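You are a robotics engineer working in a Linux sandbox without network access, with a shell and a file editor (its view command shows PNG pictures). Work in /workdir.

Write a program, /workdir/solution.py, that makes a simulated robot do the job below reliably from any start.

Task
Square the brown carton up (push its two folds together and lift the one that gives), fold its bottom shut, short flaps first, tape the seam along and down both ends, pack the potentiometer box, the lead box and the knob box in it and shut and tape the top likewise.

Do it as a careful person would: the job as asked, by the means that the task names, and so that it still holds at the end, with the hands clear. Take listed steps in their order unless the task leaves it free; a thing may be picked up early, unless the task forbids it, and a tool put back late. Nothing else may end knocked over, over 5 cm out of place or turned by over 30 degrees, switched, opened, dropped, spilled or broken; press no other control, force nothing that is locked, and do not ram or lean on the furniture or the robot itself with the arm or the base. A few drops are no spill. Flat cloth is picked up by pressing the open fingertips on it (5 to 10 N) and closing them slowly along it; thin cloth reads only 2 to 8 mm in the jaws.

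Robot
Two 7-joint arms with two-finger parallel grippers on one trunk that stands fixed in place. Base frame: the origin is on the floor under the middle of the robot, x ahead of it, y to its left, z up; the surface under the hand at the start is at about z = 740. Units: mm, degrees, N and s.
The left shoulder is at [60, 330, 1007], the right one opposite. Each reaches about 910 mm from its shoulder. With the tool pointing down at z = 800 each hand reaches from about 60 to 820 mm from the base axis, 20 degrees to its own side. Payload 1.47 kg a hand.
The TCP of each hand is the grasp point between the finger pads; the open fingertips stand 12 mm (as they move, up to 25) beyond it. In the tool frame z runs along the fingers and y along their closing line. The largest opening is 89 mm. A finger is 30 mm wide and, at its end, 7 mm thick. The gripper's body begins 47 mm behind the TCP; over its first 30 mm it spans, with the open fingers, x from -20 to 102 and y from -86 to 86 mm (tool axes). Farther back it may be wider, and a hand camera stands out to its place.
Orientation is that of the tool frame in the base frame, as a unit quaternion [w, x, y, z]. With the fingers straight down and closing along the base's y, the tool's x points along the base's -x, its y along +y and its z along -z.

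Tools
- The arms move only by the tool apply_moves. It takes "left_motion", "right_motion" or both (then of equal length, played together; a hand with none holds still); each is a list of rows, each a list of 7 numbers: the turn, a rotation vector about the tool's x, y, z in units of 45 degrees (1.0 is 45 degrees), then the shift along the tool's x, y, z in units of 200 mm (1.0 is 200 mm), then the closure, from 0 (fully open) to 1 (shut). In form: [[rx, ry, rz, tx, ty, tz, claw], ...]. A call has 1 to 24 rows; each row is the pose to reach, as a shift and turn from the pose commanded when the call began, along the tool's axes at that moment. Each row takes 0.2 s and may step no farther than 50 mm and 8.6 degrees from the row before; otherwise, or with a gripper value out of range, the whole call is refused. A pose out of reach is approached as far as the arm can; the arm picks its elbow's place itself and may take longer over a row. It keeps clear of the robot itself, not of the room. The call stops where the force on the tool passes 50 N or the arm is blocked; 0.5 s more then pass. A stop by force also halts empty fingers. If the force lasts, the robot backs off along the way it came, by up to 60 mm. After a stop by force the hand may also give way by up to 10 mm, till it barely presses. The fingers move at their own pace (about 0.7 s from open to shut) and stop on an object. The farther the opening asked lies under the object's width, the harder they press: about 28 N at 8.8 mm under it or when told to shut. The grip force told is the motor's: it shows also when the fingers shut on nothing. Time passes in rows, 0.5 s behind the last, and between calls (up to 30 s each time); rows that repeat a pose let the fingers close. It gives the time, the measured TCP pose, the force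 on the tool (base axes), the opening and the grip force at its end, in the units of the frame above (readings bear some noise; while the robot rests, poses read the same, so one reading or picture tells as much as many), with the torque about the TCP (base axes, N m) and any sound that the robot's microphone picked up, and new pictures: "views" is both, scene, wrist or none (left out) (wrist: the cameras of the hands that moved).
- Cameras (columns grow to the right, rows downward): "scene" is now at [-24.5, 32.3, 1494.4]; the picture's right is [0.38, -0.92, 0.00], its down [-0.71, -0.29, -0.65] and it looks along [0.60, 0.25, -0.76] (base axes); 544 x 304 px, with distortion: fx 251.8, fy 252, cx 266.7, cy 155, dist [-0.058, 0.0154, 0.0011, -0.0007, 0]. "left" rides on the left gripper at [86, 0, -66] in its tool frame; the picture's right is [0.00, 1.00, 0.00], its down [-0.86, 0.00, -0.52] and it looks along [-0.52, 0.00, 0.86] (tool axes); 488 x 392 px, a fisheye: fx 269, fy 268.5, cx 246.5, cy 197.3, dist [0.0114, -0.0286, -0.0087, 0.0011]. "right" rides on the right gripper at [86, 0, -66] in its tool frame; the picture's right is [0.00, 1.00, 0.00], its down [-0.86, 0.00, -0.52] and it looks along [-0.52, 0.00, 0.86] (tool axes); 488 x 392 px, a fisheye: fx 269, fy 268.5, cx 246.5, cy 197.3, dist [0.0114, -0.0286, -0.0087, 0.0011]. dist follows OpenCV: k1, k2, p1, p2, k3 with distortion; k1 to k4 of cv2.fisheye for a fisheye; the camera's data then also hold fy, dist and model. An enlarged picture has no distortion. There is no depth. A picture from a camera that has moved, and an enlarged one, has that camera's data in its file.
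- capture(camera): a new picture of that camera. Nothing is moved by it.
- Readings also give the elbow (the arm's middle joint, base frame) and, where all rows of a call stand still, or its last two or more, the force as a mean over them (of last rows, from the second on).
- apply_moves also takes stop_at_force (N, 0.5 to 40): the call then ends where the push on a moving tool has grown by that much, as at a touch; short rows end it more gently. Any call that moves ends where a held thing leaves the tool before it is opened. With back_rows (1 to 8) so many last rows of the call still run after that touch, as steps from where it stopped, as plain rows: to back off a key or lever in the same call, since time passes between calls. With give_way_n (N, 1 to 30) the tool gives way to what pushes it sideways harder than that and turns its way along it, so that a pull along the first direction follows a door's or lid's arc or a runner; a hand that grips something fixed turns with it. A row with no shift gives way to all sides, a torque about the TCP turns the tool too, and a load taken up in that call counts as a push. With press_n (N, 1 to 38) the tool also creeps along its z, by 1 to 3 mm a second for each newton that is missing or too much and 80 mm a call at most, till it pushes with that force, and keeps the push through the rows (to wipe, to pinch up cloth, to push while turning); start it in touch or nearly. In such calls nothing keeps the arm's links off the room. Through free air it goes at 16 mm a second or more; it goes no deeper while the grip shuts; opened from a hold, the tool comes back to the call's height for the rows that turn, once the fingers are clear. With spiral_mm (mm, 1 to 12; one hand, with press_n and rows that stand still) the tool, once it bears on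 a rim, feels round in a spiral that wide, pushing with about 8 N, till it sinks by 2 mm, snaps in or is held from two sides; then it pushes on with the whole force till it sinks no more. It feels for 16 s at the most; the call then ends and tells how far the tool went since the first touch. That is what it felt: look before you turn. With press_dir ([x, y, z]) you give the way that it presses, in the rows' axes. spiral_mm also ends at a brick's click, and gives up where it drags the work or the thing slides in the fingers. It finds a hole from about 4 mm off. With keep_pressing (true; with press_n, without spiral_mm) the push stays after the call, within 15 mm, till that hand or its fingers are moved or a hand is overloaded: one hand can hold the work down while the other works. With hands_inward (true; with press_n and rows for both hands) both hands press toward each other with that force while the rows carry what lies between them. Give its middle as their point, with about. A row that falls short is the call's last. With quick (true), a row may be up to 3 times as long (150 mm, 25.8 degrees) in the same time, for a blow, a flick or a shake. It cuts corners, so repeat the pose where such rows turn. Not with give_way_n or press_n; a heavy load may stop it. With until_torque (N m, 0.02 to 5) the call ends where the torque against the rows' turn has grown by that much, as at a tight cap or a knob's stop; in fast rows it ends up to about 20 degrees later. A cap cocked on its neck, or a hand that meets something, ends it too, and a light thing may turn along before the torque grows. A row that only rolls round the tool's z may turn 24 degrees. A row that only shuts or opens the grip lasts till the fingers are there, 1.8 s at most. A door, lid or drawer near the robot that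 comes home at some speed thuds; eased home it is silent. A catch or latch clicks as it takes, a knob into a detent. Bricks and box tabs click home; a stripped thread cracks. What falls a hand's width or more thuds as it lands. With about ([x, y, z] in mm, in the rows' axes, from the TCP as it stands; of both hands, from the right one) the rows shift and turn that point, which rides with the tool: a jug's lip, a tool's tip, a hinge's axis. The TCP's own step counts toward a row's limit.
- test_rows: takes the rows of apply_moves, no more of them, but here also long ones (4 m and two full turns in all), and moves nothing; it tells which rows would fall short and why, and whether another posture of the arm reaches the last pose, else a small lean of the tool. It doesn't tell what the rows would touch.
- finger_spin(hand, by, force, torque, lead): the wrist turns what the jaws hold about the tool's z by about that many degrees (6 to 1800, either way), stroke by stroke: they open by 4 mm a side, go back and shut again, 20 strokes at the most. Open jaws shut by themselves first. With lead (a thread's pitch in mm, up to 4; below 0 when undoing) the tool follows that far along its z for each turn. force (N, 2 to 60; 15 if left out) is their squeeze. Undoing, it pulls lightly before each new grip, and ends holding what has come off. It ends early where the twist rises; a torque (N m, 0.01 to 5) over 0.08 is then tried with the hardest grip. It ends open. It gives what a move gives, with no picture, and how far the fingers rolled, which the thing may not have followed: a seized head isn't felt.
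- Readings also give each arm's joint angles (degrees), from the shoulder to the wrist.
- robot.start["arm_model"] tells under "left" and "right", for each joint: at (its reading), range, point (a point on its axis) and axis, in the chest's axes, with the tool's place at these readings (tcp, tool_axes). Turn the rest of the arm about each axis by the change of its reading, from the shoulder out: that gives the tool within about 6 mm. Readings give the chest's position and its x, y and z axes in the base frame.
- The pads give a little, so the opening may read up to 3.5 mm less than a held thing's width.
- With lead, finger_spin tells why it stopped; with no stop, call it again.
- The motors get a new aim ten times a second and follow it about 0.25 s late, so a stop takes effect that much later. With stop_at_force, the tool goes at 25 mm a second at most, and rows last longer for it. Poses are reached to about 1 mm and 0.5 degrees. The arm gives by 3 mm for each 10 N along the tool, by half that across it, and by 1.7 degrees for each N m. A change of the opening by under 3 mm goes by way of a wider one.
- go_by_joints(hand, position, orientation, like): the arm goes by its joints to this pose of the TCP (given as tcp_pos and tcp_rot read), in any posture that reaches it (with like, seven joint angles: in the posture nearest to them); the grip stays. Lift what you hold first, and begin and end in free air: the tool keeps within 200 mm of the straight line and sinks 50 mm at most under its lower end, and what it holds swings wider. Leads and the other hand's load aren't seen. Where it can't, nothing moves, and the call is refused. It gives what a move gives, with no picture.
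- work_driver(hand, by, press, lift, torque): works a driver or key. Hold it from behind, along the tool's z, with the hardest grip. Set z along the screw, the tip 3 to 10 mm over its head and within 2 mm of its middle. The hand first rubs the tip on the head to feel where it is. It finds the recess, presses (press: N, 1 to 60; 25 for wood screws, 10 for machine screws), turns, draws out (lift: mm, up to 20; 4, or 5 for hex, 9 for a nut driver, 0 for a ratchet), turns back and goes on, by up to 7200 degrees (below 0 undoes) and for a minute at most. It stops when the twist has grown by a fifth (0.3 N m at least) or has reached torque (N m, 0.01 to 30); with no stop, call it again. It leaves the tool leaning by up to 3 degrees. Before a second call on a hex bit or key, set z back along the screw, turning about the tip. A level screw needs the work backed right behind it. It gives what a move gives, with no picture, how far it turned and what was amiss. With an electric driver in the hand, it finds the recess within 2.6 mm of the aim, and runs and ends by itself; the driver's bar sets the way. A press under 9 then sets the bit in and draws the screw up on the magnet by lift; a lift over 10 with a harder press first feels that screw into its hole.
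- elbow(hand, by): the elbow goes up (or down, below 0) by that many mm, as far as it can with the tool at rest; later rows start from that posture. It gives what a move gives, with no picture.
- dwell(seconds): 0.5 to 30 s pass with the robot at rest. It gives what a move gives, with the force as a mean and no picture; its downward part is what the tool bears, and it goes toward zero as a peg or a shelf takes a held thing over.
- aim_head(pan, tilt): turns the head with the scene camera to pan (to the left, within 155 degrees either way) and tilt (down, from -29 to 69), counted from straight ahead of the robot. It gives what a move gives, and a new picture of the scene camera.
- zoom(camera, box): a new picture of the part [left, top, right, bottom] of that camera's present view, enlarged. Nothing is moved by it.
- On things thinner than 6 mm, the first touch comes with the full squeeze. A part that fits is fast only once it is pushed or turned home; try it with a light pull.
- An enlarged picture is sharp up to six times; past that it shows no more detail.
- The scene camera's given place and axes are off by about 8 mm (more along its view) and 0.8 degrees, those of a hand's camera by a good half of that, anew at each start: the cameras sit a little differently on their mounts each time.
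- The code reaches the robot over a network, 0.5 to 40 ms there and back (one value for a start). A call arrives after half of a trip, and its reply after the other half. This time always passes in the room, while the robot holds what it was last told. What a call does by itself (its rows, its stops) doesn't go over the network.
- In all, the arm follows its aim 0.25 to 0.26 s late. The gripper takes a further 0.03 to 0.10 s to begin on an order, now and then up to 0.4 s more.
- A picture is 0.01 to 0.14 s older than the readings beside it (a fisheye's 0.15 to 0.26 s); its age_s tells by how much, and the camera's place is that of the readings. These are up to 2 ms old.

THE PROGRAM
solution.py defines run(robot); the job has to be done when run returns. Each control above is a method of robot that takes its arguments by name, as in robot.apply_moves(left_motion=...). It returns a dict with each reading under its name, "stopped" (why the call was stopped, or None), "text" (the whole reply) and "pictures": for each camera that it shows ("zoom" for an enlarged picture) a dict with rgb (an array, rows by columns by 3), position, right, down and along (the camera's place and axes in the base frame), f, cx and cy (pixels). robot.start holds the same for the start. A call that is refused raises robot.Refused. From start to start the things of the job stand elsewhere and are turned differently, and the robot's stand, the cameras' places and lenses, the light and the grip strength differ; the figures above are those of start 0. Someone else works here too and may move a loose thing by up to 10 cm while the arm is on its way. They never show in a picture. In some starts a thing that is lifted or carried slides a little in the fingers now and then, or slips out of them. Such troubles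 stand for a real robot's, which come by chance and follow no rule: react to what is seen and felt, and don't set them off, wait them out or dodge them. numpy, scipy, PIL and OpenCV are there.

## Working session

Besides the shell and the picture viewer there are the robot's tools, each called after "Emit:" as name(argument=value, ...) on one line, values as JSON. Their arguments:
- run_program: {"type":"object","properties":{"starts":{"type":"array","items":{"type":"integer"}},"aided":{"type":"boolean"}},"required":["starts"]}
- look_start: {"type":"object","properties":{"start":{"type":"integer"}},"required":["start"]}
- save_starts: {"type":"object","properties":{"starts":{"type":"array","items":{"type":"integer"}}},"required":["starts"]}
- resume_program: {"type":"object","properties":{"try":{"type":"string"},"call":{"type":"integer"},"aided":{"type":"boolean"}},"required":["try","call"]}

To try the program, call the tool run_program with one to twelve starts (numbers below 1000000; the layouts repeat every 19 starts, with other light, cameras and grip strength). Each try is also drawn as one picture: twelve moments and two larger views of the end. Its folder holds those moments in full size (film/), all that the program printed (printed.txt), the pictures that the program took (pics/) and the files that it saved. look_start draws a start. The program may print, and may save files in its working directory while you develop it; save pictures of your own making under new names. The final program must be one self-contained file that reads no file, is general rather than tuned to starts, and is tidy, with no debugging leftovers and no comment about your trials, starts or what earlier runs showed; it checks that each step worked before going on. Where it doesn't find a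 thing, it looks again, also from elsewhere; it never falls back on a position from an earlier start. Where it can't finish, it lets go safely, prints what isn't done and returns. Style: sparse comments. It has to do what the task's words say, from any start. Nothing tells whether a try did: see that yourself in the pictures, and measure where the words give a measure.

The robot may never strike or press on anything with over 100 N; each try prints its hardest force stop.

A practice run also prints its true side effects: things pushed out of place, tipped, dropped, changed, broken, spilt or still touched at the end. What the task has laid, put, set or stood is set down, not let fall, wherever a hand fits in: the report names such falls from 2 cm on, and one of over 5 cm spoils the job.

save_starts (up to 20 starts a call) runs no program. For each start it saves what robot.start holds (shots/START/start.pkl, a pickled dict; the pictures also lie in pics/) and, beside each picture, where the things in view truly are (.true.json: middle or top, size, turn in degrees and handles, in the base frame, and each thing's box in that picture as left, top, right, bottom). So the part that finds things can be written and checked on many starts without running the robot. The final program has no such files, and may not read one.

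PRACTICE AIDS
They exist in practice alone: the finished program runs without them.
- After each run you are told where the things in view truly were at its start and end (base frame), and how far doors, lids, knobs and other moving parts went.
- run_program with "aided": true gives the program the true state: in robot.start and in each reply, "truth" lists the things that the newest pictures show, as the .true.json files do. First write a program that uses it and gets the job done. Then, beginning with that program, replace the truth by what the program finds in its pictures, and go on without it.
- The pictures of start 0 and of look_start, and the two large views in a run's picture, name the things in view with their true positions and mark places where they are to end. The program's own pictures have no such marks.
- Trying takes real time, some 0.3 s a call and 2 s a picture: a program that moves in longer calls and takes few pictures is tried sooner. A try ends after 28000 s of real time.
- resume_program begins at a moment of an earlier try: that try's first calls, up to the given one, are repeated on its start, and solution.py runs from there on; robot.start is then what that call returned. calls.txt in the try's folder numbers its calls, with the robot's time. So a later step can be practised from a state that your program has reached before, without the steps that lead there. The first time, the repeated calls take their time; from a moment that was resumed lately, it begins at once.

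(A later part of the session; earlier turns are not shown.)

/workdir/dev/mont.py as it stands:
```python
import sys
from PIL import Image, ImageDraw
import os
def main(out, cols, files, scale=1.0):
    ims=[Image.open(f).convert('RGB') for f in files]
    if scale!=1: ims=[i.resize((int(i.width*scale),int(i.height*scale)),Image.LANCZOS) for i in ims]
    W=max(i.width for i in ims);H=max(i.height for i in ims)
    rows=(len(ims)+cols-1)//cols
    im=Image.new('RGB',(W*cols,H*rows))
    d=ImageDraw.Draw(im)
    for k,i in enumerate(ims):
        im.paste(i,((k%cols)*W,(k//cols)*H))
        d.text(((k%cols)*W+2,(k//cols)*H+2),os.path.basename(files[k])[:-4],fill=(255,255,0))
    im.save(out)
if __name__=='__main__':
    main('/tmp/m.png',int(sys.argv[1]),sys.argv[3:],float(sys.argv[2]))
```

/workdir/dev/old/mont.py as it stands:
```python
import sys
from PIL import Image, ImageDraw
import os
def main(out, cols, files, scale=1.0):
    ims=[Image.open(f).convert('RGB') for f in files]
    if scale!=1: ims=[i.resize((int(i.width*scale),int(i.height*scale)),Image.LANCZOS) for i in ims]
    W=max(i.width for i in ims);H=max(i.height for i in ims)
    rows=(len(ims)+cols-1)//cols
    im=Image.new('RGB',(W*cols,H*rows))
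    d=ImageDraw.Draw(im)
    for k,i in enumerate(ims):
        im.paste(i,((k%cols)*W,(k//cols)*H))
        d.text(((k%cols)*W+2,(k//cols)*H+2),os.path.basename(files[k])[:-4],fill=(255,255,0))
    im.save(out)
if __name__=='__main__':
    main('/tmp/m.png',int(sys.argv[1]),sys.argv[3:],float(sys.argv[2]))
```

```bash
cd /workdir/dev; cat see.py eyes.py
```

```text
def project(pic, points):
    c = (np.atleast_2d(points) - pic["position"]) @ np.array([pic["right"], pic["down"], pic["along"]]).T
    if pic.get("model") == "fisheye":
        r = np.hypot(c[:, 0], c[:, 1]) + 1e-9
        t = np.minimum(np.arctan2(r, c[:, 2]), 1.3)
        xy = c[:, :2] * (t * np.polyval([*pic["dist"][::-1], 1], t * t) / r)[:, None]
    else:
        xy = c[:, :2] / np.maximum(c[:, 2:], 1)
        if "dist" in pic:
            r2 = np.minimum((xy * xy).sum(1), 3)
            xy = xy * np.polyval([pic["dist"][1], pic["dist"][0], 1], r2)[:, None]
    return xy * [pic["f"], pic.get("fy", pic["f"])] + [pic["cx"], pic["cy"]]


def remount(pic, error):
    """The picture's camera, turned (degrees) and shifted (mm) in its own axes."""
    axes = np.array([pic["right"], pic["down"], pic["along"]]).T
    right, down, along = (axes @ Rot.from_rotvec(error[:3], degrees=True).as_matrix()).T
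    return {**pic, "position": pic["position"] + axes @ error[3:], "right": right, "down": down, "along": along}


def sample(image, uv):
    uv = uv.astype(np.float32)
    return cv2.remap(image, uv[..., 0], uv[..., 1], cv2.INTER_LINEAR)


def inside(pic, uv, margin=1):
    return ((uv > margin) & (uv < np.array(pic["rgb"].shape[1::-1]) - 1 - margin)).all(-1)


def lattice(xs, ys, z):
    return np.stack(np.meshgrid(xs, ys, [z], indexing="ij"), -1)[:, :, 0].astype(float)


def plan_view(pic, image, grid):
    return sample(image, project(pic, grid.reshape(-1, 3)).reshape(*grid.shape[:2], 2))


def chroma(rgb):
    r, g, b = np.moveaxis(np.log(cv2.GaussianBlur(rgb.astype(np.float32), (0, 0), 0.7) + 4), 2, 0)
    return np.dstack([r - g, g - b, np.maximum(np.maximum(r, g), b)])


def colour(pic, name):
    """How much each pixel is of that colour, judged against the table's."""
    a, b, light = np.moveaxis(pic["tint"], 2, 0)
    lit = ramp(light, -2.1, -1.6)
    if name == "dark":
        return ramp(light, -0.35, -1.15) * ramp(np.maximum(abs(a + 0.07), abs(b + 0.17)), 0.5, 0.3)
    if name == "blue":
        return ramp(a + b, -0.7, -1.0) * lit
    if name == "yellow":
        return ramp(b - 2 * a, 0.2, 0.5) * ramp(b, 0.3, 0.5) * lit
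    if name == "red":
        return ramp(a - b, 0.25, 0.6) * lit
    if name == "orange":
        return ramp(a, 0.14, 0.24) * ramp(b, 0.2, 0.36) * ramp(b - 2 * a, 0.45, 0.25) * ramp(a - b, 0.4, 0.2) * lit
    if name == "gun":
        return np.maximum(colour(pic, "red"), colour(pic, "orange"))
    return ramp(a, 0.025, 0.1) * ramp(a - b, 0.45, 0.25) * ramp(b - 2 * a, 0.35, 0.15) * lit * (1 - colour(pic, "orange"))


def outline(shapes):
    """Points round a union of convex shapes: their two corners, the share between these, the normal."""
    corners, first = np.vstack(shapes), np.cumsum([0] + [len(s) for s in shapes])
    rings = [k + cv2.convexHull(s.astype(np.float32), returnPoints=False)[:, 0] for k, s in zip(first, shapes)]
    i, j = np.concatenate(rings), np.concatenate([np.roll(r, -1) for r in rings])
    d = corners[j] - corners[i]
    length = np.linalg.norm(d, axis=1) + 1e-9
    normal = d[:, ::-1] * [1, -1] / length[:, None]
    count = np.clip(length / 4, 1, 150).astype(int)
    e = np.repeat(np.arange(len(i)), count)
    t = np.concatenate([(np.arange(n) + 0.5) / n for n in count])[:, None]
    beyond = (corners[i[e]] + t * d[e] + normal[e]) @ normal.T > (corners[i] * normal).sum(1)
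    ends = np.cumsum([0] + [len(r) for r in rings])
    free = np.all([beyond[:, a:b].any(1) for a, b in zip(ends, ends[1:])], 0)
    return i[e][free], j[e][free], t[free], normal[e][free]


def fit(masks, draw, expected, spread, reaches, start=None):
    """The values at which the shapes that draw gives for each mask lie on its edges, and the least share that does in any direction."""
    expected, spread = np.array(expected, float), np.array(spread, float)
    x = np.array(expected if start is None else start, float)
    for reach in reaches:
        drawn = [draw(x + d) for d in np.vstack([0 * spread, np.diag(spread) / 100])]
        half = max(4, int(reach * 0.6))
        s = np.arange(-2 * reach - half, 2 * reach + half + 1) / 2
        slopes, misses, steps, normals = [], [], [], []
        for k, mask in enumerate(masks):
            i, j, t, n = outline(drawn[0][k])
            points = [(1 - t) * c[i] + t * c[j] for c in (np.vstack(d[k]) for d in drawn)]
            seen = inside({"rgb": mask}, points[0], 4)
            if not seen.any():
                continue
            profile = sample(mask, np.clip(points[0][:, None] + n[:, None] * s[:, None], 0, np.array(mask.shape[::-1]) - 1))
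            kernel = np.r_[np.ones(half), 0, -np.ones(half)] / half
            step = np.lib.stride_tricks.sliding_window_view(profile, len(kernel), 1) @ kernel
            best = (step * (1 - 0.3 * (s[half:-half] / reach) ** 2)).argmax(1)
            slopes.append(np.stack([((p - points[0]) * n).sum(1) * 100 for p in points[1:]], 1)[seen])
            normals.append(n[seen])
            misses.append(s[half:-half][best][seen])
            steps.append(step[np.arange(len(best)), best][seen])
        if not slopes:
            return x, 0.0
        J, miss, strength = np.vstack(slopes), np.concatenate(misses), ramp(np.concatenate(steps), 0.2, 0.6)
        change = np.zeros(len(x))
        for _ in range(5):
            w = 0.2 * strength / (1 + ((miss - J @ change) / (0.25 * reach)) ** 2) ** 2
            change = np.linalg.solve(J.T * w @ J + np.eye(len(x)), J.T * w @ miss - (x - expected) / spread)
        x += change * spread
    held = strength * (abs(miss - J @ change) < 2.5)
    facing = (np.vstack(normals) @ drum(0, 0, 1, (0,))[:15, :2].T) ** 4
    return x, float((held @ facing / (facing.sum(0) + 3)).min())


def block(x, y, z):
    return np.array([[a, b, c] for a in x for b in y for c in z], float)


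def drum(x, y, radius, z):
    t = np.radians(np.arange(0, 360, 12))
    return np.array([[x + radius * math.cos(a), y + radius * math.sin(a), c] for a in t for c in z])


def finger_tips(p, R, width):
    return [block((-15, 15), (s * width / 2, s * (width / 2 + 7)), (tip(width) - 24, tip(width))) @ R.T + p for s in (1, -1)]


def placed(model, values):
    return [s @ turn(Z, values[2]).T + [values[0], values[1], TABLE] for s in model(*values[3:])]


def box_model():
    return [block((-57.5, 57.5), (-26, 26), (0, 40))]


def gun_model():
    return [drum(35.5, 9, 53, (5, 54)), block((-152, -26), (-28, -6), (16, 42))]


def flat_model():
    return [block((-49, 49), (-185, 185), (0, 10)), block((-125, 125), (-180, 180), (0, 10))]


def tube_model(angle):
    """The opened carton as it lies on a long wall; angle is that of its short walls."""
    low = block((-125, 125), (-112.5, 112.5), (0, 3))
    return [np.vstack([low, low + 154 * (math.sin(math.radians(angle)) * Z - math.cos(math.radians(angle)) * Y)])]


def open_model(middle, near=0.0, far=0.0, left=0.0, right=0.0):
    """The standing carton with its walls' middle at that height and its upper flaps folded in by these angles."""
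    solids = [block((-113.5, 113.5), (-78.5, 78.5), (0, middle + 49))]
    for out, half, wide, hinge, angle in ((-X, 112, 71, 47, near), (X, 112, 71, 47, far), (Y, 77, 108, 51, left), (-Y, 77, 108, 51, right)):
        up = math.cos(math.radians(angle)) * Z - math.sin(math.radians(angle)) * out
        along = np.cross(Z, out)
        solids.append(block((0, 76), (-wide, wide), (-1.7, 1.7)) @ [up, along, np.cross(up, along)] + half * out + (middle + hinge) * Z)
    return solids


def lying_model():
    """The carton on a short wall, its open end towards the robot."""
    return [block((-127, 53), (-78.5, 78.5), (0, 226))]


def shut_model(middle):
    return [block((-113.5, 113.5), (-78.5, 78.5), (0, middle + 49)), block((-110, 110), (-78, 78), (middle, middle + 53))]


REACHES = (24, 16, 10, 6, 4, 3, 3)
SURE = {"brown": 0.45, "gun": 0.45, "red": 0.6, "blue": 0.55, "yellow": 0.55}
BOXES = {"potentiometer box": "blue", "lead box": "red", "knob box": "yellow"}


class Eyes:
    def __init__(self, arms):
        self.arms = arms
        self.error = {camera: np.zeros(6) for camera in ("scene", *HANDS)}
        self.table, self.whole = {}, {}

    def prepare(self, camera, pic):
        tint = chroma(pic["rgb"])
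        if camera not in self.table:
            ys = {"scene": np.r_[-480:-240:10, 240:480:10], "left": np.r_[230:520:10], "right": np.r_[-480:-230:10]}
            patch = plan_view(pic, tint, lattice(np.r_[420:690:10], ys[camera], TABLE))
            self.table[camera] = np.median(patch.reshape(-1, 3), 0)
        return {**remount(pic, self.error[camera]), "tint": tint - self.table[camera]}

    def look(self, camera="scene"):
        self.whole[camera] = self.prepare(camera, self.arms.call("capture", camera=camera)["pictures"][camera])
        return self.whole[camera]

    def close_up(self, solids, margin, camera="scene"):
        """An enlarged picture that holds the solids, with about margin (mm) round them."""
        whole = self.whole[camera] if camera == "scene" else self.look(camera)
        points = np.vstack(solids)
        uv = project(whole, np.vstack([points + margin * d for d in (X, Y, -X, -Y)]))
        size = np.array(whole["rgb"].shape[1::-1])
        half = size * np.clip((np.ptp(uv, axis=0) / size).max(), 0.17, 0.98) / 2
        middle = np.clip((uv.min(0) + uv.max(0)) / 2, half, size - half)
        box = [int(v) for v in np.r_[middle - half, middle + half]]
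        return self.prepare(camera, self.arms.call("zoom", camera=camera, box=box)["pictures"]["zoom"])

    def tips(self, h):
        return finger_tips(*self.arms.pose(h), self.arms.width(h))

    def calibrate(self, camera, views):
        """Finds how the camera sits on its mount from (picture, fingertips) pairs."""
        masks = [colour(pic, "dark") for pic, _ in views]
        start, spread = np.zeros(6), np.array([0.8, 0.8, 0.8, 8, 8, 12]) * (1 if camera == "scene" else 0.55)
        if camera == "scene":
            shift = np.median([best_shift(mask, [project(pic, s) for s in tips], 70) / pic["f"]
                               for mask, (pic, tips) in zip(masks, views)], 0)
            start[:2] = np.degrees([shift[1], -shift[0]])
        error, share = fit(masks, lambda e: [[project(remount(pic, e), s) for s in tips] for pic, tips in views],
                           np.zeros(6), spread, (20, 14, 10, 6, 4, 3, 3), start)
        if share > 0.35:
            self.error[camera] = self.error[camera] + error
        return share > 0.35

    def match(self, pic, hue, model, guess, spread):
        return fit([colour(pic, hue)], lambda v: [[project(pic, s) for s in placed(model, v)]], guess, spread, REACHES)

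    def measure(self, hue, model, guess, spread=(), camera="scene"):
        pic = self.close_up(placed(model, guess), 30, camera)
        return self.match(pic, hue, model, guess, np.r_[60, 60, 30, spread])

    def find(self, hue, model, guess, spread=(), turns=range(-40, 41, 10), known=True, cameras=("scene", *HANDS)):
        """The values (x, y, yaw and the model's own) of a thing on the table, or None."""
        guess = np.array(guess, float)
        for camera in cameras:
            if known and camera == cameras[0]:
                values, share = self.measure(hue, model, guess, spread, camera)
                if share > SURE[hue] + 0.1:
                    return values
            for values in likely_places(self.look(camera), hue, model, guess, turns):
                start = values
                values, share = self.measure(hue, model, start, spread, camera)
                if share > 0.15 and np.abs(values - start)[:2].max() > 12:
                    values, share = self.measure(hue, model, values, spread, camera)
                if share > SURE[hue]:
                    return values
        return None


def likely_places(pic, hue, model, guess, turns):
    """The three places on the table where the colour fills the model's outline best."""
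    eye, level = pic["position"], TABLE + np.mean([s[:, 2].mean() for s in model(*guess[3:])])
    grid = lattice(np.r_[150:960:5], np.r_[-650:700:5], level)
    plan = plan_view(pic, colour(pic, hue), grid)
    scores = []
    for t in turns:
        inner = np.zeros((121, 121), np.uint8)
        for s in placed(model, np.r_[guess[:2], guess[2] + t, guess[3:]]):
            shadow = (eye + (s - eye) * (level - eye[2]) / np.minimum(s[:, 2:] - eye[2], -1))[:, :2] - guess[:2]
            cv2.fillConvexPoly(inner, cv2.convexHull(np.round(shadow[:, ::-1] / 5 + 60).astype(np.int32)), 1)
        band = cv2.dilate(inner, np.ones((7, 7))) - inner
        scores.append(cv2.filter2D(plan, -1, inner / max(inner.sum(), 1) - band / max(band.sum(), 1), borderType=cv2.BORDER_CONSTANT))
    scores = np.array(scores)
    for _ in range(3):
        k, i, j = np.unravel_index(scores.argmax(), scores.shape)
        if scores[k, i, j] < 0.2:
            return
        yield np.r_[grid[i, j, :2], guess[2] + turns[k], guess[3:]]
        scores[:, max(i - 10, 0):i + 11, max(j - 10, 0):j + 11] = 0


def best_shift(mask, shapes, reach):
    """The shift in pixels that lays the shapes' outline best on the mask's edge."""
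    i, j, t, n = outline(shapes)
    corners = np.vstack(shapes)
    points = ((1 - t) * corners[i] + t * corners[j])[::2]
    shifts = lattice(np.r_[-reach:reach:3], np.r_[-reach:reach:3], 0)[..., :2].reshape(-1, 1, 2)
    score = sum(side * sample(mask, points - 4 * side * n[::2] + shifts).mean(1) for side in (1, -1))
    return shifts[score.argmax(), 0]


class Room:
    """How far each place on the table is from anything but the carton."""

    def __init__(self, pic):
        self.grid = lattice(np.r_[100:1000:4], np.r_[-640:640:4], TABLE)
        a, b, light = np.moveaxis(plan_view(pic, pic["tint"], self.grid), 2, 0)
        free = ((a > -0.06) & (a < 0.22) & (b > -0.085) & (b < 0.26) & (light > -1.3)).astype(np.uint8)
        free = cv2.morphologyEx(free, cv2.MORPH_CLOSE, np.ones((3, 3)))
        self.gap = 4 * (cv2.distanceTransform(free, cv2.DIST_L2, 5) - cv2.distanceTransform(1 - free, cv2.DIST_L2, 5))

    def crowding(self, points, poses, margin):
        """For each pose (x, y, yaw), how deep the points come within margin of other things."""
        c, s = np.cos(np.radians(poses[:, 2:])), np.sin(np.radians(poses[:, 2:]))
        x = poses[:, :1] + c * points[:, 0] - s * points[:, 1] - self.grid[0, 0, 0]
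        y = poses[:, 1:2] + s * points[:, 0] + c * points[:, 1] - self.grid[0, 0, 1]
        return np.maximum(margin - sample(self.gap, np.dstack([y, x]) / 4).min(1), 0)

    def work_place(self):
        needs = np.vstack([patch(-135, 135, -140, 140), patch(135, 195, -50, 50)])
        poses = lattice(np.r_[465:521:5], np.r_[-25:51:5], 0).reshape(-1, 3)
        cost = self.crowding(needs, poses, 5) * 4 + self.crowding(patch(-60, 60, -140, 140), poses, 55) * 0.7
        return poses[(cost + np.hypot(poses[:, 0] - 500, (poses[:, 1] - 15) / 2)).argmin(), :2]

    def squaring_pose(self, now, place):
        """Where to slide the flat carton so that the fingers fit in beside both of its folds."""
        card = patch(-127, 127, -183, 183)
        fingers = np.vstack([patch(-42, 42, 190, 226), patch(-42, 42, -226, -190)])
        slides = lattice(np.r_[-120:121:10], np.r_[-80:81:8], 0).reshape(-1, 3)
        poses = np.vstack([now + slides - [0, 0, now[2] * share] for share in (0, 0.25, 0.5, 0.75, 1)] + [now])
        swept = np.max([self.crowding(card, now + (poses - now) * t, 0) for t in (0.25, 0.5, 0.75)], 0)
        cost = (6 * self.crowding(fingers, poses, 8) + 2 * self.crowding(card, poses, 6) + 3 * swept
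                + 0.3 * self.crowding(fingers, poses, 35) + np.maximum(abs(poses[:, 2]) - 10, 0) * 2
                + np.maximum(abs(poses[:, 0] - place[0] + 25) - 55, 0) + np.linalg.norm(poses - now, axis=1) * 0.08)
        return poses[cost.argmin()] if cost.min() < cost[-1] - 12 else now


def patch(x0, x1, y0, y1):
    return lattice(np.linspace(x0, x1, 2 + int(x1 - x0) // 16), np.linspace(y0, y1, 2 + int(y1 - y0) // 16), 0).reshape(-1, 3)
```

```bash
cd /workdir/dev; cat dev.py dry.py mk.sh off.py; cat last.sh
```

```text
def note(job, tag, values):
    T = truth(job.arms) if job.arms.now.get("truth") else {}
    s = ""
    if "carton" in tag and "brown carton" in T and "brown carton back wall" in T:
        a, b = (np.array(T[n]["centre"]) for n in ("brown carton", "brown carton back wall"))
        s = " true %s front %s yaw %s" % ((a + b) / 2, a[:2], T["brown carton"]["yaw"])
    if "carton" in tag:
        s += "".join(" %s=%.0f" % ("".join(w[0] for w in n.split()[2:]), t["now"]) for n, t in sorted(T.items()) if "now" in t and (t["now"] or "wall" in n))
    for n in T:
        if "carton" not in tag and tag in n:
            s = " true %s %s" % (T[n]["centre"], T[n].get("yaw"))
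    print("%s %s%s [%.2f]" % (tag, np.round(values, 1).tolist(), s, getattr(job.eyes, "share", 0)))


def state(job, tag):
    A = job.arms
    print("  %s t=%.0f" % (tag, A.now["clock"]), *["%s e%s F%s w%.0f" % (h[0], np.round(A.pos(h) - A.cmd[h][0]).astype(int).tolist(), A.force(h).tolist(), A.width(h)) for h in HANDS])


def dev_run(robot, stages, saved=None):
    import pickle, base64, zlib, traceback
    job = Job(robot)
    count = [0]
    call = job.arms.call
    def counted(name, **kw):
        count[0] += 1
        return call(name, **kw)
    job.arms.call = counted
    match = job.eyes.match
    def matched(pic, hue, model, *a, **kw):
        v, share = match(pic, hue, model, *a, **kw)
        job.eyes.share = share
        cv2.imwrite("fit_%03d.png" % count[0], overlay(pic, placed(model, v))[..., ::-1])
        return v, share
    job.eyes.match = matched
    if saved:
        d = pickle.loads(zlib.decompress(base64.b64decode(saved)))
        count[0] = d["count"]
        job.__dict__.update(d["job"]); job.eyes.__dict__.update(d["eyes"]); job.arms.__dict__.update(d["arms"])
    def save(name):
        whole = {"scene": {**{k: v for k, v in job.eyes.whole["scene"].items() if k != "tint"}, "rgb": np.zeros_like(job.eyes.whole["scene"]["rgb"])}} if job.eyes.whole else {}
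        d = dict(count=count[0], job={k: v for k, v in job.__dict__.items() if k not in ("arms", "eyes", "save")},
                 eyes=dict(error=job.eyes.error, table=job.eyes.table, whole=whole), arms=dict(cmd=job.arms.cmd, claw=job.arms.claw))
        open("state_%s.txt" % name, "w").write(base64.b64encode(zlib.compress(pickle.dumps(d))).decode())
        print("== %s: call %d t=%.0f" % (name, count[0], job.arms.now["clock"]))
    job.save = save
    try:
        for stage in stages:
            save(re.sub(r"\W+", "", stage))
            eval(stage if "(job" in stage else "job." + stage, globals(), dict(job=job))
        save("end")
    except Exception:
        print('FAILED', [l.strip() for l in traceback.format_exc().split('\n') if ', in ' in l][-4:], traceback.format_exc().strip().split('\n')[-1][:300])
        state(job, "failed"); print(job.arms.joints("left"), job.arms.joints("right"))
        job.arms.call("capture", camera="scene")


def overlay(pic, solids, im=None, col=(0, 255, 0)):
    im = (pic['rgb'] if im is None else im).copy()
    sh = [project(pic, s) for s in solids]; i, j, t, n = outline(sh); c = np.vstack(sh)
    for p in (1 - t) * c[i] + t * c[j]:
        if inside(pic, p, 2): im[int(round(p[1])), int(round(p[0]))] = col
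    return im


def truth(A):
    t = A.now.get("truth")
    if isinstance(t, dict):
        t = t.get("things", t)
    return {x["name"]: x for x in t}


def snap(job):
    if job.arms.now.get("truth") is not None:
        job.arms.call("capture", camera="scene")
        note(job, "    carton", [])


def note_grip(job, pic, solids, values, share, held):
    cv2.imwrite("grip_%04d.png" % job.arms.now["clock"], overlay(pic, solids)[..., ::-1])
    s = ""
    g = truth(job.arms).get("red tape gun") if job.arms.now.get("truth") else None
    if g:
        o, G = framed(job.arms.pose("right"), held)[:2]
        s = "centre err %s handle %s" % (np.round(G.T @ (np.array(g["centre"]) - o) - [0, 0, 29], 1), np.round(G.T @ (np.array(g["handles"][0]) - o), 1))
    print("in hand", np.round(values, 1), "%.2f" % share, s)


def note_roll(job, x, z, facing, felt, offset, free):
    A = job.arms
    print("    roll %.0f %.0f felt %.1f off %s F %s L %s %s" % (x, z, felt, np.round(offset[::2], 1), np.round(A.force("right") - free).astype(int), np.round(A.force("left")).astype(int), " ".join(re.findall(r"heard: (.*)", A.now["text"]))[:30]))
import sys,pickle,glob,json
src=''.join(open('/workdir/dev/%s.py'%n).read() for n in ('core','kin','see','eyes','job','job2','job3'))
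exec(src)
np.set_printoptions(precision=0,suppress=True,linewidth=170)
st=pickle.load(open('/workdir/shots/%s/start.pkl'%(sys.argv[1] if len(sys.argv)>1 else 17),'rb'))
KK={h:Chain(st,h) for h in HANDS}
def links(h,q):
    p,R,pts,ax=KK[h].forward(q); top=p-247*R[:,2]
    return [(pts[0],pts[2],62),(pts[2],pts[3],58),(pts[3],pts[4],58),(pts[4],top,52),(top,p-100*R[:,2],42),(p-60*R[:,2],p+10*R[:,2],18),(p+R@[92,0,-83],p+R@[40,0,-150],20),(p+R@[0,-55,-60],p+R@[0,55,-60],18),(p+R@[-42,0,-90],p+R@[-42,0,-110],13)]
def segd(a,b,c,d):
    t=np.linspace(0,1,7)[:,None]
    return np.linalg.norm((a+(b-a)*t)[:,None]-(c+(d-c)*t)[None],axis=2).min()
VERBOSE=len(sys.argv)>3
class Fake:
    Refused=RuntimeError
    def __init__(s):
        s.q={h:np.array(st[h+'_joint angles'],float) for h in HANDS}; s.w={h:89. for h in HANDS}; s.t=0; s.calls=0; s.reset(); s.start={**st,**s.reply()}; s.thing=22
    def reset(s): s.stat=dict(wall=0,lim={h:99 for h in HANDS},miss=0,gap=999,mast=999,low=9999,step=0,sink=9999)
    def reply(s):
        r=dict(clock=s.t,stopped=None,text='heard: rip snap',pictures={}); s.calls+=1
        for h in HANDS:
            p,R,_,_=KK[h].forward(s.q[h])
            r.update({h+'_tcp_pos':p,h+'_tcp_rot':to_quat(R),h+'_width':s.w[h],h+'_joint angles':s.q[h].copy(),h+'_wrist_force':np.array([0,30.*SIDE[h],10])})
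        return r
    def check(s,hs,jump=False):
        S=s.stat
        for h in hs:
            q=s.q[h];K=KK[h];p,R,pts,ax=K.forward(q)
            if h=='left': S['wall']=max(S['wall'],pts[3,1]+100*abs(ax[3,1])+55,pts[4,1]+80,(HAND@R.T+p)[:,1].max())
            m=np.minimum(q-K.lo,K.hi-q)
            if m.min()<S['lim'][h]%100: S['lim'][h]=int(m.min())+100*(m.argmin()+1)
            S['mast']=min(S['mast'],*[np.hypot(*(pts[3]+(pts[4]-pts[3])*t)[:2]) for t in (0,.3,.6,1)])
            S['low']=min(S['low'],pts[4,2],pts[3,2])
            if jump: S['sink']=min(S['sink'],p[2])
        S['gap']=min(S['gap'],*[segd(a,b,c,d)-r-t for a,b,r in links('left',s.q['left'])[2:] for c,d,t in links('right',s.q['right'])[2:]]) if np.linalg.norm(KK['left'].forward(s.q['left'])[0]-KK['right'].forward(s.q['right'])[0])<420 else S['gap']
    def apply_moves(s,**kw):
        hs=[h for h in HANDS if h+'_motion' in kw]; P={h:KK[h].forward(s.q[h])[:2] for h in hs}
        n=len(kw[hs[0]+'_motion']); assert n<=24
        for i in range(n):
            for h in hs:
                r=np.array(kw[h+'_motion'][i]); p=P[h][0]+P[h][1]@r[3:6]*200; R=P[h][1]@Rot.from_rotvec(r[:3]*45,degrees=True).as_matrix()
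                prev=np.array(kw[h+'_motion'][i-1]) if i else np.zeros(7)
                assert np.linalg.norm(r[3:6]-prev[3:6])*200<=50 and np.linalg.norm(rotvec(Rot.from_rotvec(prev[:3]*45,degrees=True).as_matrix().T@Rot.from_rotvec(r[:3]*45,degrees=True).as_matrix()))<=8.6
                q,m=KK[h].inverse(p,R,s.q[h],8); s.stat['step']=max(s.stat['step'],np.abs(q-s.q[h]).max()); s.q[h]=q; s.stat['miss']=max(s.stat['miss'],m)
                s.w[h]=max(89*(1-r[6]),{'left':51,'right':22}[h])
            if i%2==0 or i==n-1: s.check(hs)
        s.t+=0.2*n+0.5; s.flag('rows',hs)
        return s.reply()
    def go_by_joints(s,hand,position,orientation,like):
        q,m=KK[hand].inverse(np.array(position),from_quat(orientation),like); s.stat['miss']=max(s.stat['miss'],m); q0=s.q[hand]
        for t in np.linspace(0,1,13): s.q[hand]=q0+(q-q0)*t; s.check([hand],True)
        s.t+=3; s.flag('jump from %s'%q0,[hand])
        return s.reply()
    def flag(s,tag,hs):
        S=s.stat; now=dict(wall=S['wall']>468 and round(S['wall']),miss=S['miss']>3 and round(S['miss']),gap=S['gap']<15 and round(S['gap']),mast=S['mast']<135 and round(S['mast']),step=S['step']>30 and round(S['step']))
        new={k:v for k,v in now.items() if v and v!=S.get('_'+k)}
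        for k,v in new.items(): S['_'+k]=v
        if new and VERBOSE:
            import traceback
            print('     ',new,tag,[f.name for f in traceback.extract_stack() if f.filename=='<string>' and f.name not in ('call','play','move','hover','jump','jump_upright','prepare')][-2:],*['%s %s %s'%(h[0],KK[h].forward(s.q[h])[0],s.q[h]) for h in hs])
    def dwell(s,seconds): s.t+=seconds; return s.reply()
    def aim_head(s,**k): return s.reply()
def note(*a): pass
state=snap=note_grip=note_roll=note
class Dry(Job):
    def see(self,what,hue,model,guess,spread=(),**kw):
        return np.array(self.things.get(what,guess),float)
    def unmoved(self,*a): return True
    def save(self,n): pass
    def check_grip(self):
        self.arms.hover(right=[self.hand_for(ON_SHOW)] * 3, mm=30, deg=6, holding=True)
def make(place,things={}):
    R=Fake(); J=Dry(R); J.things=dict(things); J.place=np.array(place,float); J.gun=np.array([520,-330,10.]); J.shape=[]
    J.arms.force=lambda h: 40*KK[h].forward(R.q[h])[1][:,0]+40*Z if J.held is None else np.zeros(3)
    return R,J
def stage(R,tag,f):
    R.reset(); t=R.t; c=R.calls
    try: f(); e=''
    except Failed as x: e=str(x)
    S=R.stat; print('%-12s wall %3.0f lim %s %s miss %3.0f gap %3.0f mast %3.0f low %4.0f sink %4.0f step %2.0f  %3.0fs %d calls %s'%(tag,S['wall'],S['lim']['left'],S['lim']['right'],S['miss'],S['gap'],S['mast'],S['low'],S['sink'],S['step'],R.t-t,R.calls-c,e))
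def begin(J):
    A=J.arms
    A.jump_upright("right", READY["right"], OUTWARD["right"], 15)
    for first in (-45,135): A.jump_upright("left", np.array([420, 90, 1150.0]), OUTWARD["left"], first)
    J.stand_back()
def whole(place,flat=None):
    R,J=make(place); print('place',place)
    stage(R,'begin',lambda:begin(J))
    J.carton=np.array(flat or [place[0]-50,50,0.])
    stage(R,'pop',lambda:(J.pop_open(),J.stand_back()))
    stage(R,'overfold',lambda:(J.overfold(25,20),J.stand_back()))
    stage(R,'stand',J.stand_up)
    stage(R,'short',lambda:J.fold_short(ON_FLAPS,0))
    stage(R,'long',lambda:J.fold_long(ON_FLAPS,0))
    stage(R,'tape',lambda:J.tape(ON_FLAPS,55))
    stage(R,'turn',J.turn_over)
    stage(R,'splay',J.splay)
    stage(R,'short',lambda:J.fold_short(ON_BOTTOM,45))
    stage(R,'long',lambda:J.fold_long(ON_BOTTOM,45))
    stage(R,'tape',lambda:J.tape(ON_BOTTOM,55))
if __name__=='__main__':
    for pl in eval(sys.argv[2]): whole(pl)
#!/bin/bash
# mk.sh 'stage();stage()' [state file]
cd /workdir
cat dev/core.py dev/kin.py dev/see.py dev/eyes.py dev/job.py $(ls dev/job[2-9].py 2>/dev/null) dev/dev.py $(ls dev/x.py 2>/dev/null) > solution.py
S=None; [ -n "$2" ] && S="\"$(cat $2)\""
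printf '\n\ndef run(robot):\n    dev_run(robot, %s, %s)\n' "$(python3 -c "import sys;print(sys.argv[1].split(';'))" "$1")" "$S" >> solution.py
python3 -m py_compile solution.py && python3 -m pyflakes solution.py 2>/dev/null | head
exec(open('/workdir/dev/core.py').read()); exec(open('/workdir/dev/kin.py').read()); exec(open('/workdir/dev/see.py').read()); exec(open('/workdir/dev/eyes.py').read()); exec(open('/workdir/dev/dbg.py').read())
import json,glob,pickle
from PIL import Image
def load(path):
    d=json.load(open(path[:-4]+'.json'))
    d={k:(np.array(v) if isinstance(v,list) else v) for k,v in d.items()}
    d['rgb']=np.array(Image.open(path).convert('RGB'))
    return d
def ortho(pic,o,a,b,ra,rb,s):
    us=np.arange(ra[0],ra[1],1/s); vs=np.arange(rb[1],rb[0],-1/s)
    P=o+us[None,:,None]*a+vs[:,None,None]*b
    uv=project(pic,P.reshape(-1,3)).reshape(len(vs),len(us),2).astype(np.float32)
    im=cv2.remap(pic['rgb'],uv[...,0],uv[...,1],cv2.INTER_CUBIC)
    return im
def grid(im,ra,rb,s,step=10):
    im=im.copy(); g=im.copy()
    for u in range(int(np.ceil(ra[0]/step))*step,int(ra[1]),step):
        x=int((u-ra[0])*s); cv2.line(g,(x,0),(x,im.shape[0]),(0,255,255),1)
        if u%(2*step)==0: cv2.putText(im,str(u),(x,12),0,0.4,(0,0,255),1);cv2.putText(g,str(u),(x,12),0,0.4,(0,0,255),1)
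    for v in range(int(np.ceil(rb[0]/step))*step,int(rb[1]),step):
        y=int((rb[1]-v)*s); cv2.line(g,(0,y),(im.shape[1],y),(0,255,255),1)
        if v%(2*step)==0: cv2.putText(im,str(v),(0,y),0,0.4,(0,0,255),1);cv2.putText(g,str(v),(0,y),0,0.4,(0,0,255),1)
    return cv2.addWeighted(im,0.75,g,0.25,0)
def ray(pic,u,v):
    return unit(pic['along']+pic['right']*(u-pic['cx'])/pic['f']+pic['down']*(v-pic['cy'])/pic['f'])
def tri(obs):
    Am=np.zeros((3,3));bb=np.zeros(3)
    for pic,u,v in obs:
        d=ray(pic,u,v);M=np.eye(3)-np.outer(d,d);Am+=M;bb+=M@pic['position']
    return np.linalg.solve(Am,bb)

def overlay(pic,solids,im=None,col=(0,255,0)):
    im=(pic['rgb'] if im is None else im).copy()
    sh=[project(pic,s) for s in solids]; i,j,t,n=outline(sh); c=np.vstack(sh)
    for p in (1-t)*c[i]+t*c[j]:
        if inside(pic,p): im[int(round(p[1])),int(round(p[0]))]=col
    return im
def grey(m): return np.dstack([(m*255).astype(np.uint8)]*3)
def sheet(ims,cols,scale=1):
    H=max(i.shape[0] for i in ims);W=max(i.shape[1] for i in ims);rows=-(-len(ims)//cols)
    o=np.zeros((rows*H,cols*W,3),np.uint8)
    for k,i in enumerate(ims): o[k//cols*H:k//cols*H+i.shape[0],k%cols*W:k%cols*W+i.shape[1]]=i
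    Image.fromarray(o).resize((int(o.shape[1]*scale),int(o.shape[0]*scale)),Image.LANCZOS).save('/tmp/m.png')
#!/bin/bash
ls -d /workdir/runs/* | tail -1
```

```bash
cd /workdir; dev/mk.sh 'survey();square();stand_up()'; cd dev; time python3 dry.py 3 '[(500,20)]' v 2>&1 | cut -c1-260
```

```text
place (500, 20)
      {'wall': 472} jump from [-45. -20.  63.  93.  18.  95. 109.] [] l [ 420.   90. 1150.] [ 135.   20. -117.   93.   18.   95.  109.]
begin        wall 472 lim 705 736 miss   0 gap 200 mast 243 low 1249 sink 1003 step  0   13s 5 calls 
pop          wall 438 lim 338 742 miss   0 gap 172 mast 157 low 1009 sink 1080 step 15   29s 12 calls 
overfold     wall 447 lim 338 443 miss   0 gap 174 mast 181 low 1015 sink 1080 step 30   53s 14 calls 
stand        wall 464 lim 113 119 miss   1 gap 158 mast 154 low 1031 sink  911 step 29   77s 33 calls 
      {'gap': 10} jump from [ 15.  -9.  -5.  84.  -1. 105. 100.] ['fold_short', 'approach'] r [ 380.   18. 1080.] [  40.   -9.    8.  110.   -1.   69. -131.]
      {'gap': -26} rows ['fold_short'] l [564.  22. 914.] [ 76.  29. -52. 103.  29.  52.  13.] r [431.  18. 916.] [  38.    5.    6.  123.   -3.   43. -134.]
      {'gap': -45} jump from [ 58.  37. -51.  58.  28.  96.  18.] ['fold_short', 'stand_back'] l [ 450.  270. 1220.] [ 135.   13. -137.   84.    9.  106.   90.]
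short        wall 438 lim 338 740 miss   0 gap -45 mast 224 low 1145 sink 1080 step 11   50s 9 calls 
long         wall 465 lim 118 758 miss   1 gap  40 mast 291 low 1163 sink 1080 step  9   35s 9 calls 
      {'mast': 104} jump from [ 135.   13. -137.   84.    9.  106.   90.] ['tape', 'approach'] l [ 429.   20. 1080.] [ 140.   63. -118.  124.   47.   60.    8.]
      {'mast': 101} rows ['tape', 'approach'] l [ 429.   20. 1004.] [ 141.   64. -109.  132.   55.   51.    8.]
      {'mast': 98} rows ['tape'] l [427.  20. 942.] [ 141.   65. -100.  137.   62.   43.    6.]
tape         wall 438 lim 124 405 miss   1 gap  43 mast  98 low  876 sink  893 step 22  116s 51 calls 
      {'wall': 543} rows ['tip_over', 'carry'] l [510. 121. 818.] [ 161.  -63. -136.   75.    4.   96.  123.] r [510. -81. 818.] [-145.  -64.  137.   67.   64.  119.   96.]
      {'wall': 558} rows ['tip_over', 'carry'] l [470. 166. 878.] [ 150.  -49. -133.   90.    8.   97.  121.] r [ 470. -126.  878.] [-138.  -51.  131.   84.   57.  121.   89.]
turn         wall 558 lim 113 129 miss   1 gap 158 mast 154 low  970 sink 1080 step 27   53s 22 calls 
      {'wall': 479} rows ['splay'] l [500. 156. 891.] [ 160.   -4. -148.  130.   34.   46.   78.] r [ 500. -116.  891.] [  0.   5.  17. 128.  36.  44.  82.]
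splay        wall 479 lim 109 453 miss   0 gap  74 mast 291 low 1116 sink 1080 step  9   31s 9 calls 
      {'gap': -15} rows ['fold_short'] l [564.  22. 841.] [ 52.  27. -22. 108.  16.  39.  21.] r [431.  18. 843.] [  47.   12.   -4.  127.   -2.   32. -134.]
      {'gap': -39} jump from [ 45.  31. -25.  58.  13.  93.  25.] ['fold_short', 'stand_back'] l [ 450.  270. 1220.] [ 135.   13. -137.   84.    9.  106.   90.]
short        wall 438 lim 338 740 miss   0 gap -39 mast 239 low 1072 sink 1080 step 11   51s 9 calls 
      {'wall': 469} jump from [ 135.   13. -137.   84.    9.  106.   90.] ['fold_long', 'approach'] l [ 500.  195. 1080.] [ 160.    8. -158.  110.   31.   78.   85.]
      {'wall': 474} rows ['fold_long', 'approach'] l [500. 195. 965.] [ 161.    4. -156.  125.   33.   61.   78.] r [ 500. -155.  965.] [  1.  -3.  10. 124.  32.  58.  83.]
      {'wall': 477} rows ['fold_long'] l [500.  63. 873.] [ 172.  -12. -147.  126.   31.   37.   90.] r [500. -23. 873.] [ 11.  14.  18. 122.  34.  36.  92.]
long         wall 477 lim 102 454 miss   0 gap  40 mast 291 low 1092 sink 1080 step  9   36s 9 calls 
      {'mast': 104} jump from [ 135.   13. -137.   84.    9.  106.   90.] ['tape', 'approach'] l [ 429.   20. 1080.] [ 140.   63. -118.  124.   47.   60.    8.]
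      {'mast': 95} rows ['tape', 'approach'] l [429.  20. 931.] [140.  65. -98. 137.  63.  42.   6.]
      {'mast': 86} rows ['tape'] l [427.  20. 869.] [138.  64. -87. 139.  72.  34.   4.]
tape         wall 438 lim 124 403 miss   1 gap  43 mast  86 low  876 sink  893 step 21  116s 51 calls 
real	0m12.951s
user	0m12.915s
sys	0m0.092s
```

Emit:
run_program(starts=[3], aided=true)

```text
start 3: the program ran to its end; ended at 188 s after 130 calls; force stops 0; side effects: none; picture: runs/044_start3/film.png
truly, at the start (base frame, mm): brown carton middle [418.0, 37.0, 742.0], turned -90.0 degrees; potentiometer box middle [280.0, 212.0, 760.0], turned 80.0 degrees; brown carton inside top [373.0, 37.0, 818.0], turned -90.0 degrees; lead box middle [473.0, 255.0, 760.0], turned 47.0 degrees; knob box middle [639.0, 287.0, 760.0], turned -114.0 degrees; brown carton left top flap middle [503.0, 73.0, 748.0], turned to 0.0 degrees (shut 90.0, open 0.0); brown carton front top flap middle [507.0, 37.0, 742.0], turned to 0.0 degrees (shut 90.0, open 0.0); brown carton left wall middle [418.0, 73.0, 748.0], turned to 2.0 degrees (shut 90.0, open 0.0); brown carton back top flap middle [507.0, -113.0, 751.0], turned to 0.0 degrees (shut 90.0, open 0.0); brown carton back wall middle [418.0, -112.0, 751.0], turned to 178.0 degrees (shut 90.0, open 0.0); brown carton left bottom flap middle [333.0, 73.0, 748.0], turned to 0.0 degrees (shut 90.0, open 0.0); brown carton front bottom flap middle [329.0, 37.0, 742.0], turned to 0.0 degrees (shut 90.0, open 0.0); brown carton back bottom flap middle [329.0, -112.0, 751.0], turned to 0.0 degrees (shut 90.0, open 0.0); carton leaflet middle [797.0, -38.0, 873.0], turned -90.0 degrees; red tape gun middle [447.0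, -374.0, 769.0], turned 10.0 degrees
truly, at the end (base frame, mm): brown carton middle [493.0, -72.0, 866.0], turned 0.0 degrees; potentiometer box middle [278.0, 224.0, 760.0], turned 82.0 degrees; brown carton inside top [493.0, 5.0, 911.0], turned 0.0 degrees; lead box middle [473.0, 258.0, 760.0], turned 46.0 degrees; knob box middle [639.0, 287.0, 760.0], turned -114.0 degrees; brown carton back bottom flap middle [502.0, 81.0, 955.0], turned to 0.0 degrees (shut 90.0, open 0.0); brown carton front bottom flap middle [493.0, -72.0, 955.0], turned to 0.1 degrees (shut 90.0, open 0.0); brown carton left bottom flap middle [386.0, 5.0, 951.0], turned to -0.1 degrees (shut 90.0, open 0.0); brown carton back wall middle [502.0, 81.0, 866.0], turned to 93.4 degrees (shut 90.0, open 0.0); brown carton right bottom flap middle [609.0, 5.0, 951.0], turned to -0.0 degrees (shut 90.0, open 0.0); brown carton left wall middle [386.0, 5.0, 866.0], turned to 86.6 degrees (shut 90.0, open 0.0)
truly, parts that move: brown carton left top flap turns from 90 (shut) to 0 (open) degrees: 0 at the start, 0 to 0 on the way, -0 at the end; brown carton front top flap turns from 90 (shut) to 0 (open) degrees: 0 at the start, -0.4 to 0.3 on the way, -0.4 at the end; brown carton left wall turns from 90 (shut) to 0 (open) degrees: 2 at the start, 2 to 135 on the way, 86.6 at the end; brown carton back top flap turns from 90 (shut) to 0 (open) degrees: 0 at the start, 0 to 1.3 on the way, 1.3 at the end; brown carton back wall turns from 90 (shut) to 0 (open) degrees: 178 at the start, 45 to 178 on the way, 93.4 at the end; brown carton left bottom flap turns from 90 (shut) to 0 (open) degrees: 0 at the start, -0.2 to 0 on the way, -0.1 at the end; brown carton front bottom flap turns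 from 90 (shut) to 0 (open) degrees: 0 at the start, 0 to 0.1 on the way, 0.1 at the end; brown carton back bottom flap turns from 90 (shut) to 0 (open) degrees: 0 at the start, 0 to 0 on the way, 0 at the end
== survey: call 0 t=0
cameras [0.1, -0.3, 0.4, -5.1, -6.2, -0.6, -0.1, -0.0, -0.1, 0.6, 5.3, -8.0, 0.0, -0.1, -0.1, -4.9, 0.6, 6.7] [0.00]
carton [418.8, -38.2, 0.5] [0.86]
tape gun [447.7, -371.7, 10.2] [0.64]
place [500.0, 5.0] [0.64]
== square: call 28 t=32
unmoved? scene 0.88 [-0.0, -0.1, 0.0] [0.88]
  pushed t=43 l e[-1, 5, 1] F[-0.2, 8.9, 1.1] w71 r e[0, -3, 0] F[0.2, -10.1, 0.3] w70
  popped t=47 l e[-1, 6, 1] F[-0.2, 10.4, 1.1] w71 r e[1, -3, -1] F[0.1, -9.7, 0.2] w69
  75 t=50 l e[-1, 0, 1] F[-1.2, 1.4, -1.2] w70 r e[1, 0, 0] F[-0.3, -1.2, 0.8] w70
carton [413.6, 38.1, -1.5, 20.5] true [416.5 -27.  775.5] front [416.  41.] yaw -90.0 bw=155 [0.61]
unmoved? scene 0.14 [4.8, 1.4, 3.4] [0.14]
unmoved? left 0.26 [-2.1, -2.0, -2.7] [0.26]
  88 t=70 l e[1, -1, 0] F[0.5, 2.2, -0.3] w70 r e[2, -2, 1] F[-0.9, -2.0, 0.7] w60
  press t=76 l e[0, 0, 0] F[-0.8, 0.5, -0.1] w89 r e[2, 1, 4] F[-1.3, -1.9, 7.4] w61
  peak t=103 l e[0, -1, -1] F[0.2, 0.3, 0.9] w89 r e[3, 2, 5] F[0.0, -2.5, 11.9] w62
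carton [418.9, -26.0, -0.3, 88.5] true [419.  -30.  818.5] front [419. -28.] yaw -90.0 bw=92 lw=88 rw=88 [0.80]
== stand_up: call 72 t=112
unmoved? scene 0.72 [0.4, -2.6, 0.0] [0.72]
  squeezed -8.0 t=124 l e[0, 9, -1] F[-0.9, 10.1, 2.2] w61 r e[-1, -6, 1] F[0.0, -9.7, 0.4] w60
  carried t=127 l e[-1, 7, 0] F[-0.8, 11.5, -0.1] w60 r e[2, -8, 1] F[-0.4, -10.9, -1.4] w60
  set 3.8 t=129 l e[0, 0, 0] F[0.2, 0.5, -1.0] w60 r e[0, 0, 0] F[-0.3, -1.8, 0.2] w59
carton [475.4, 4.5, -91.1] fbf=0 lbf=-0 lw=88 rw=88 [0.48]
unmoved? scene 0.41 [4.5, 1.5, -1.4] [0.41]
  squeezed -6.0 t=147 l e[1, 5, -1] F[-0.5, 10.0, -0.2] w60 r e[0, -6, 3] F[0.3, -10.3, 2.2] w60
  carried t=150 l e[-3, 3, -2] F[-7.3, 5.6, 0.1] w60 r e[3, -7, 3] F[7.1, -6.2, -0.3] w60
  set -0.8 t=153 l e[0, 0, 0] F[-1.5, 1.1, 1.4] w60 r e[0, 0, 0] F[0.9, -0.7, -1.1] w60
carton [502.9, 0.2, -39.3] true [500.    3.5 866. ] front [447. -52.] yaw -41.0 bw=93 fbf=0 lbf=-0 lw=87 rw=87 [0.48]
unmoved? scene 0.40 [1.6, 1.0, -1.8] [0.40]
  squeezed -4.6 t=174 l e[4, 4, 1] F[6.9, 7.6, -0.4] w60 r e[-2, -2, 0] F[-6.5, -7.1, 1.9] w60
  carried t=176 l e[0, 4, 0] F[1.0, 9.8, -0.8] w60 r e[3, -4, 3] F[-1.7, -9.4, -0.3] w60
  set 0.3 t=178 l e[0, 0, 0] F[-0.3, 0.7, 0.5] w60 r e[0, 0, 0] F[0.3, -0.6, -0.2] w60
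carton [497.0, 1.9, -3.6] true [497.5   4.5 866. ] front [493. -72.] yaw 0.0 bw=93 fbf=0 lbf=-0 lw=87 [0.46]
== end: call 130 t=188
```

View /workdir/runs/044_start3/film.png

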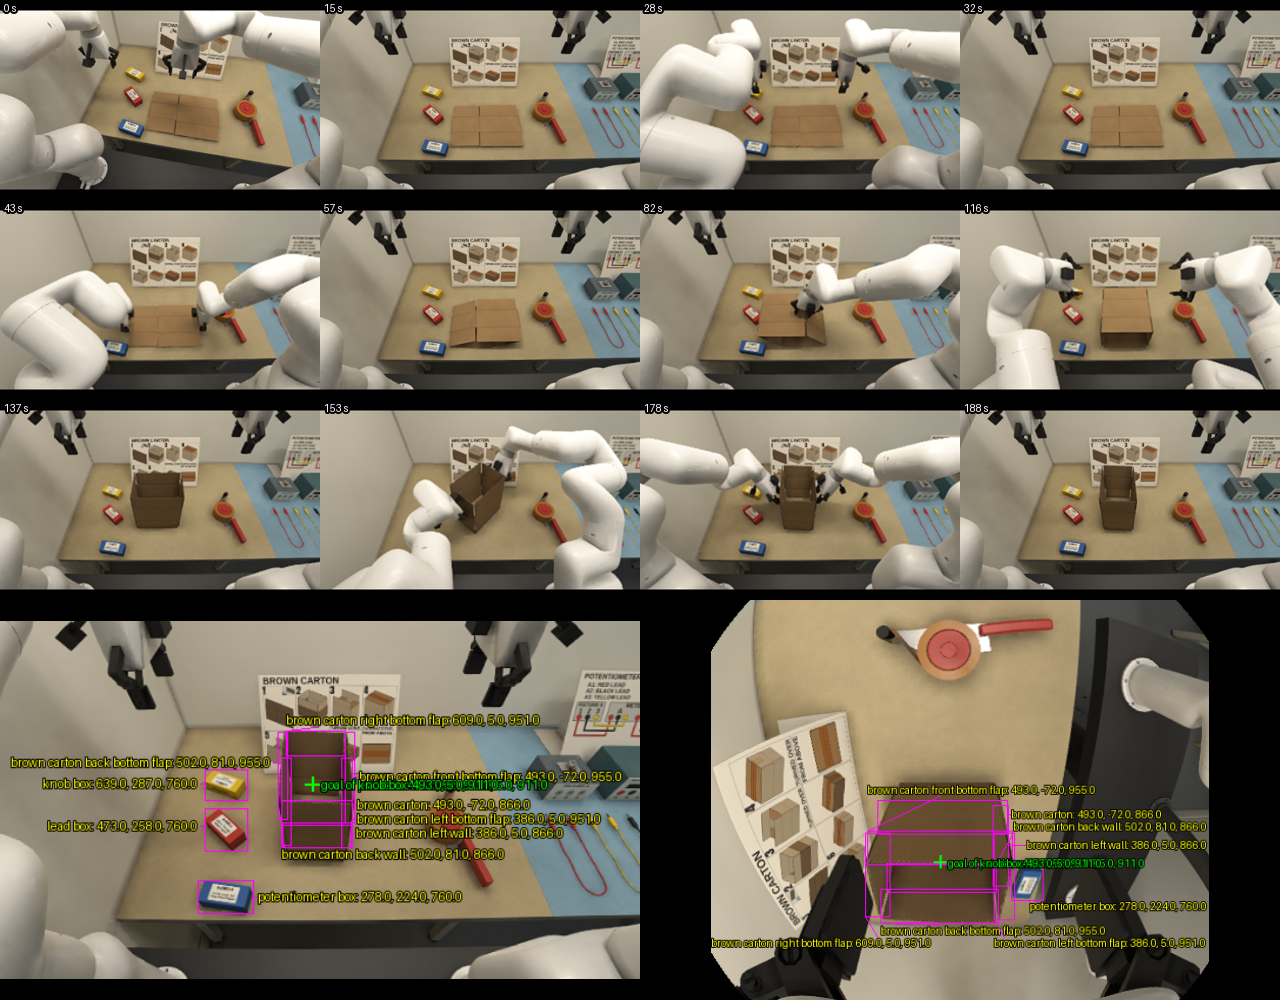

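```bash
cd /workdir; ls runs/044_start3
```

```text
calls.txt
film
film.png
fit_025.png
fit_027.png
fit_033.png
fit_043.png
fit_045.png
fit_046.png
fit_047.png
fit_048.png
fit_049.png
fit_052.png
fit_056.png
fit_058.png
fit_072.png
fit_076.png
fit_088.png
fit_090.png
fit_094.png
fit_105.png
fit_107.png
fit_111.png
fit_122.png
fit_124.png
fit_125.png
fit_126.png
fit_127.png
fit_130.png
pics
printed.txt
solution.py
state_end.txt
state_square.txt
state_stand_up.txt
state_survey.txt
```

```bash
cd /workdir; python3 dev/mont.py 3 0.8 runs/044_start3/fit_{043,045,046,047,048,049,088,105,122,124,127,130}.png; cat runs/044_start3/calls.txt | sed -n '40,60p;118,131p' | cut -c1-150
```

```text
40 54.4 s apply_moves
41 55.7 s go_by_joints
42 57.4 s go_by_joints
43 57.4 s zoom
44 57.5 s capture
45 57.5 s zoom
46 57.6 s zoom
47 57.6 s zoom
48 57.7 s zoom
49 57.8 s zoom
50 57.9 s capture
51 57.9 s capture
52 58.0 s zoom
53 59.5 s go_by_joints
54 62.2 s go_by_joints
55 64.2 s apply_moves
56 64.2 s zoom
57 64.2 s capture
58 64.3 s zoom
59 66.3 s apply_moves
60 70.0 s apply_moves
118 181.4 s apply_moves
119 182.9 s apply_moves
120 186.1 s go_by_joints
121 187.7 s go_by_joints
122 187.7 s zoom
123 187.8 s capture
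124 187.9 s zoom
125 188.0 s zoom
126 188.1 s zoom
127 188.1 s zoom
128 188.2 s capture
129 188.3 s capture
130 188.3 s zoom
```

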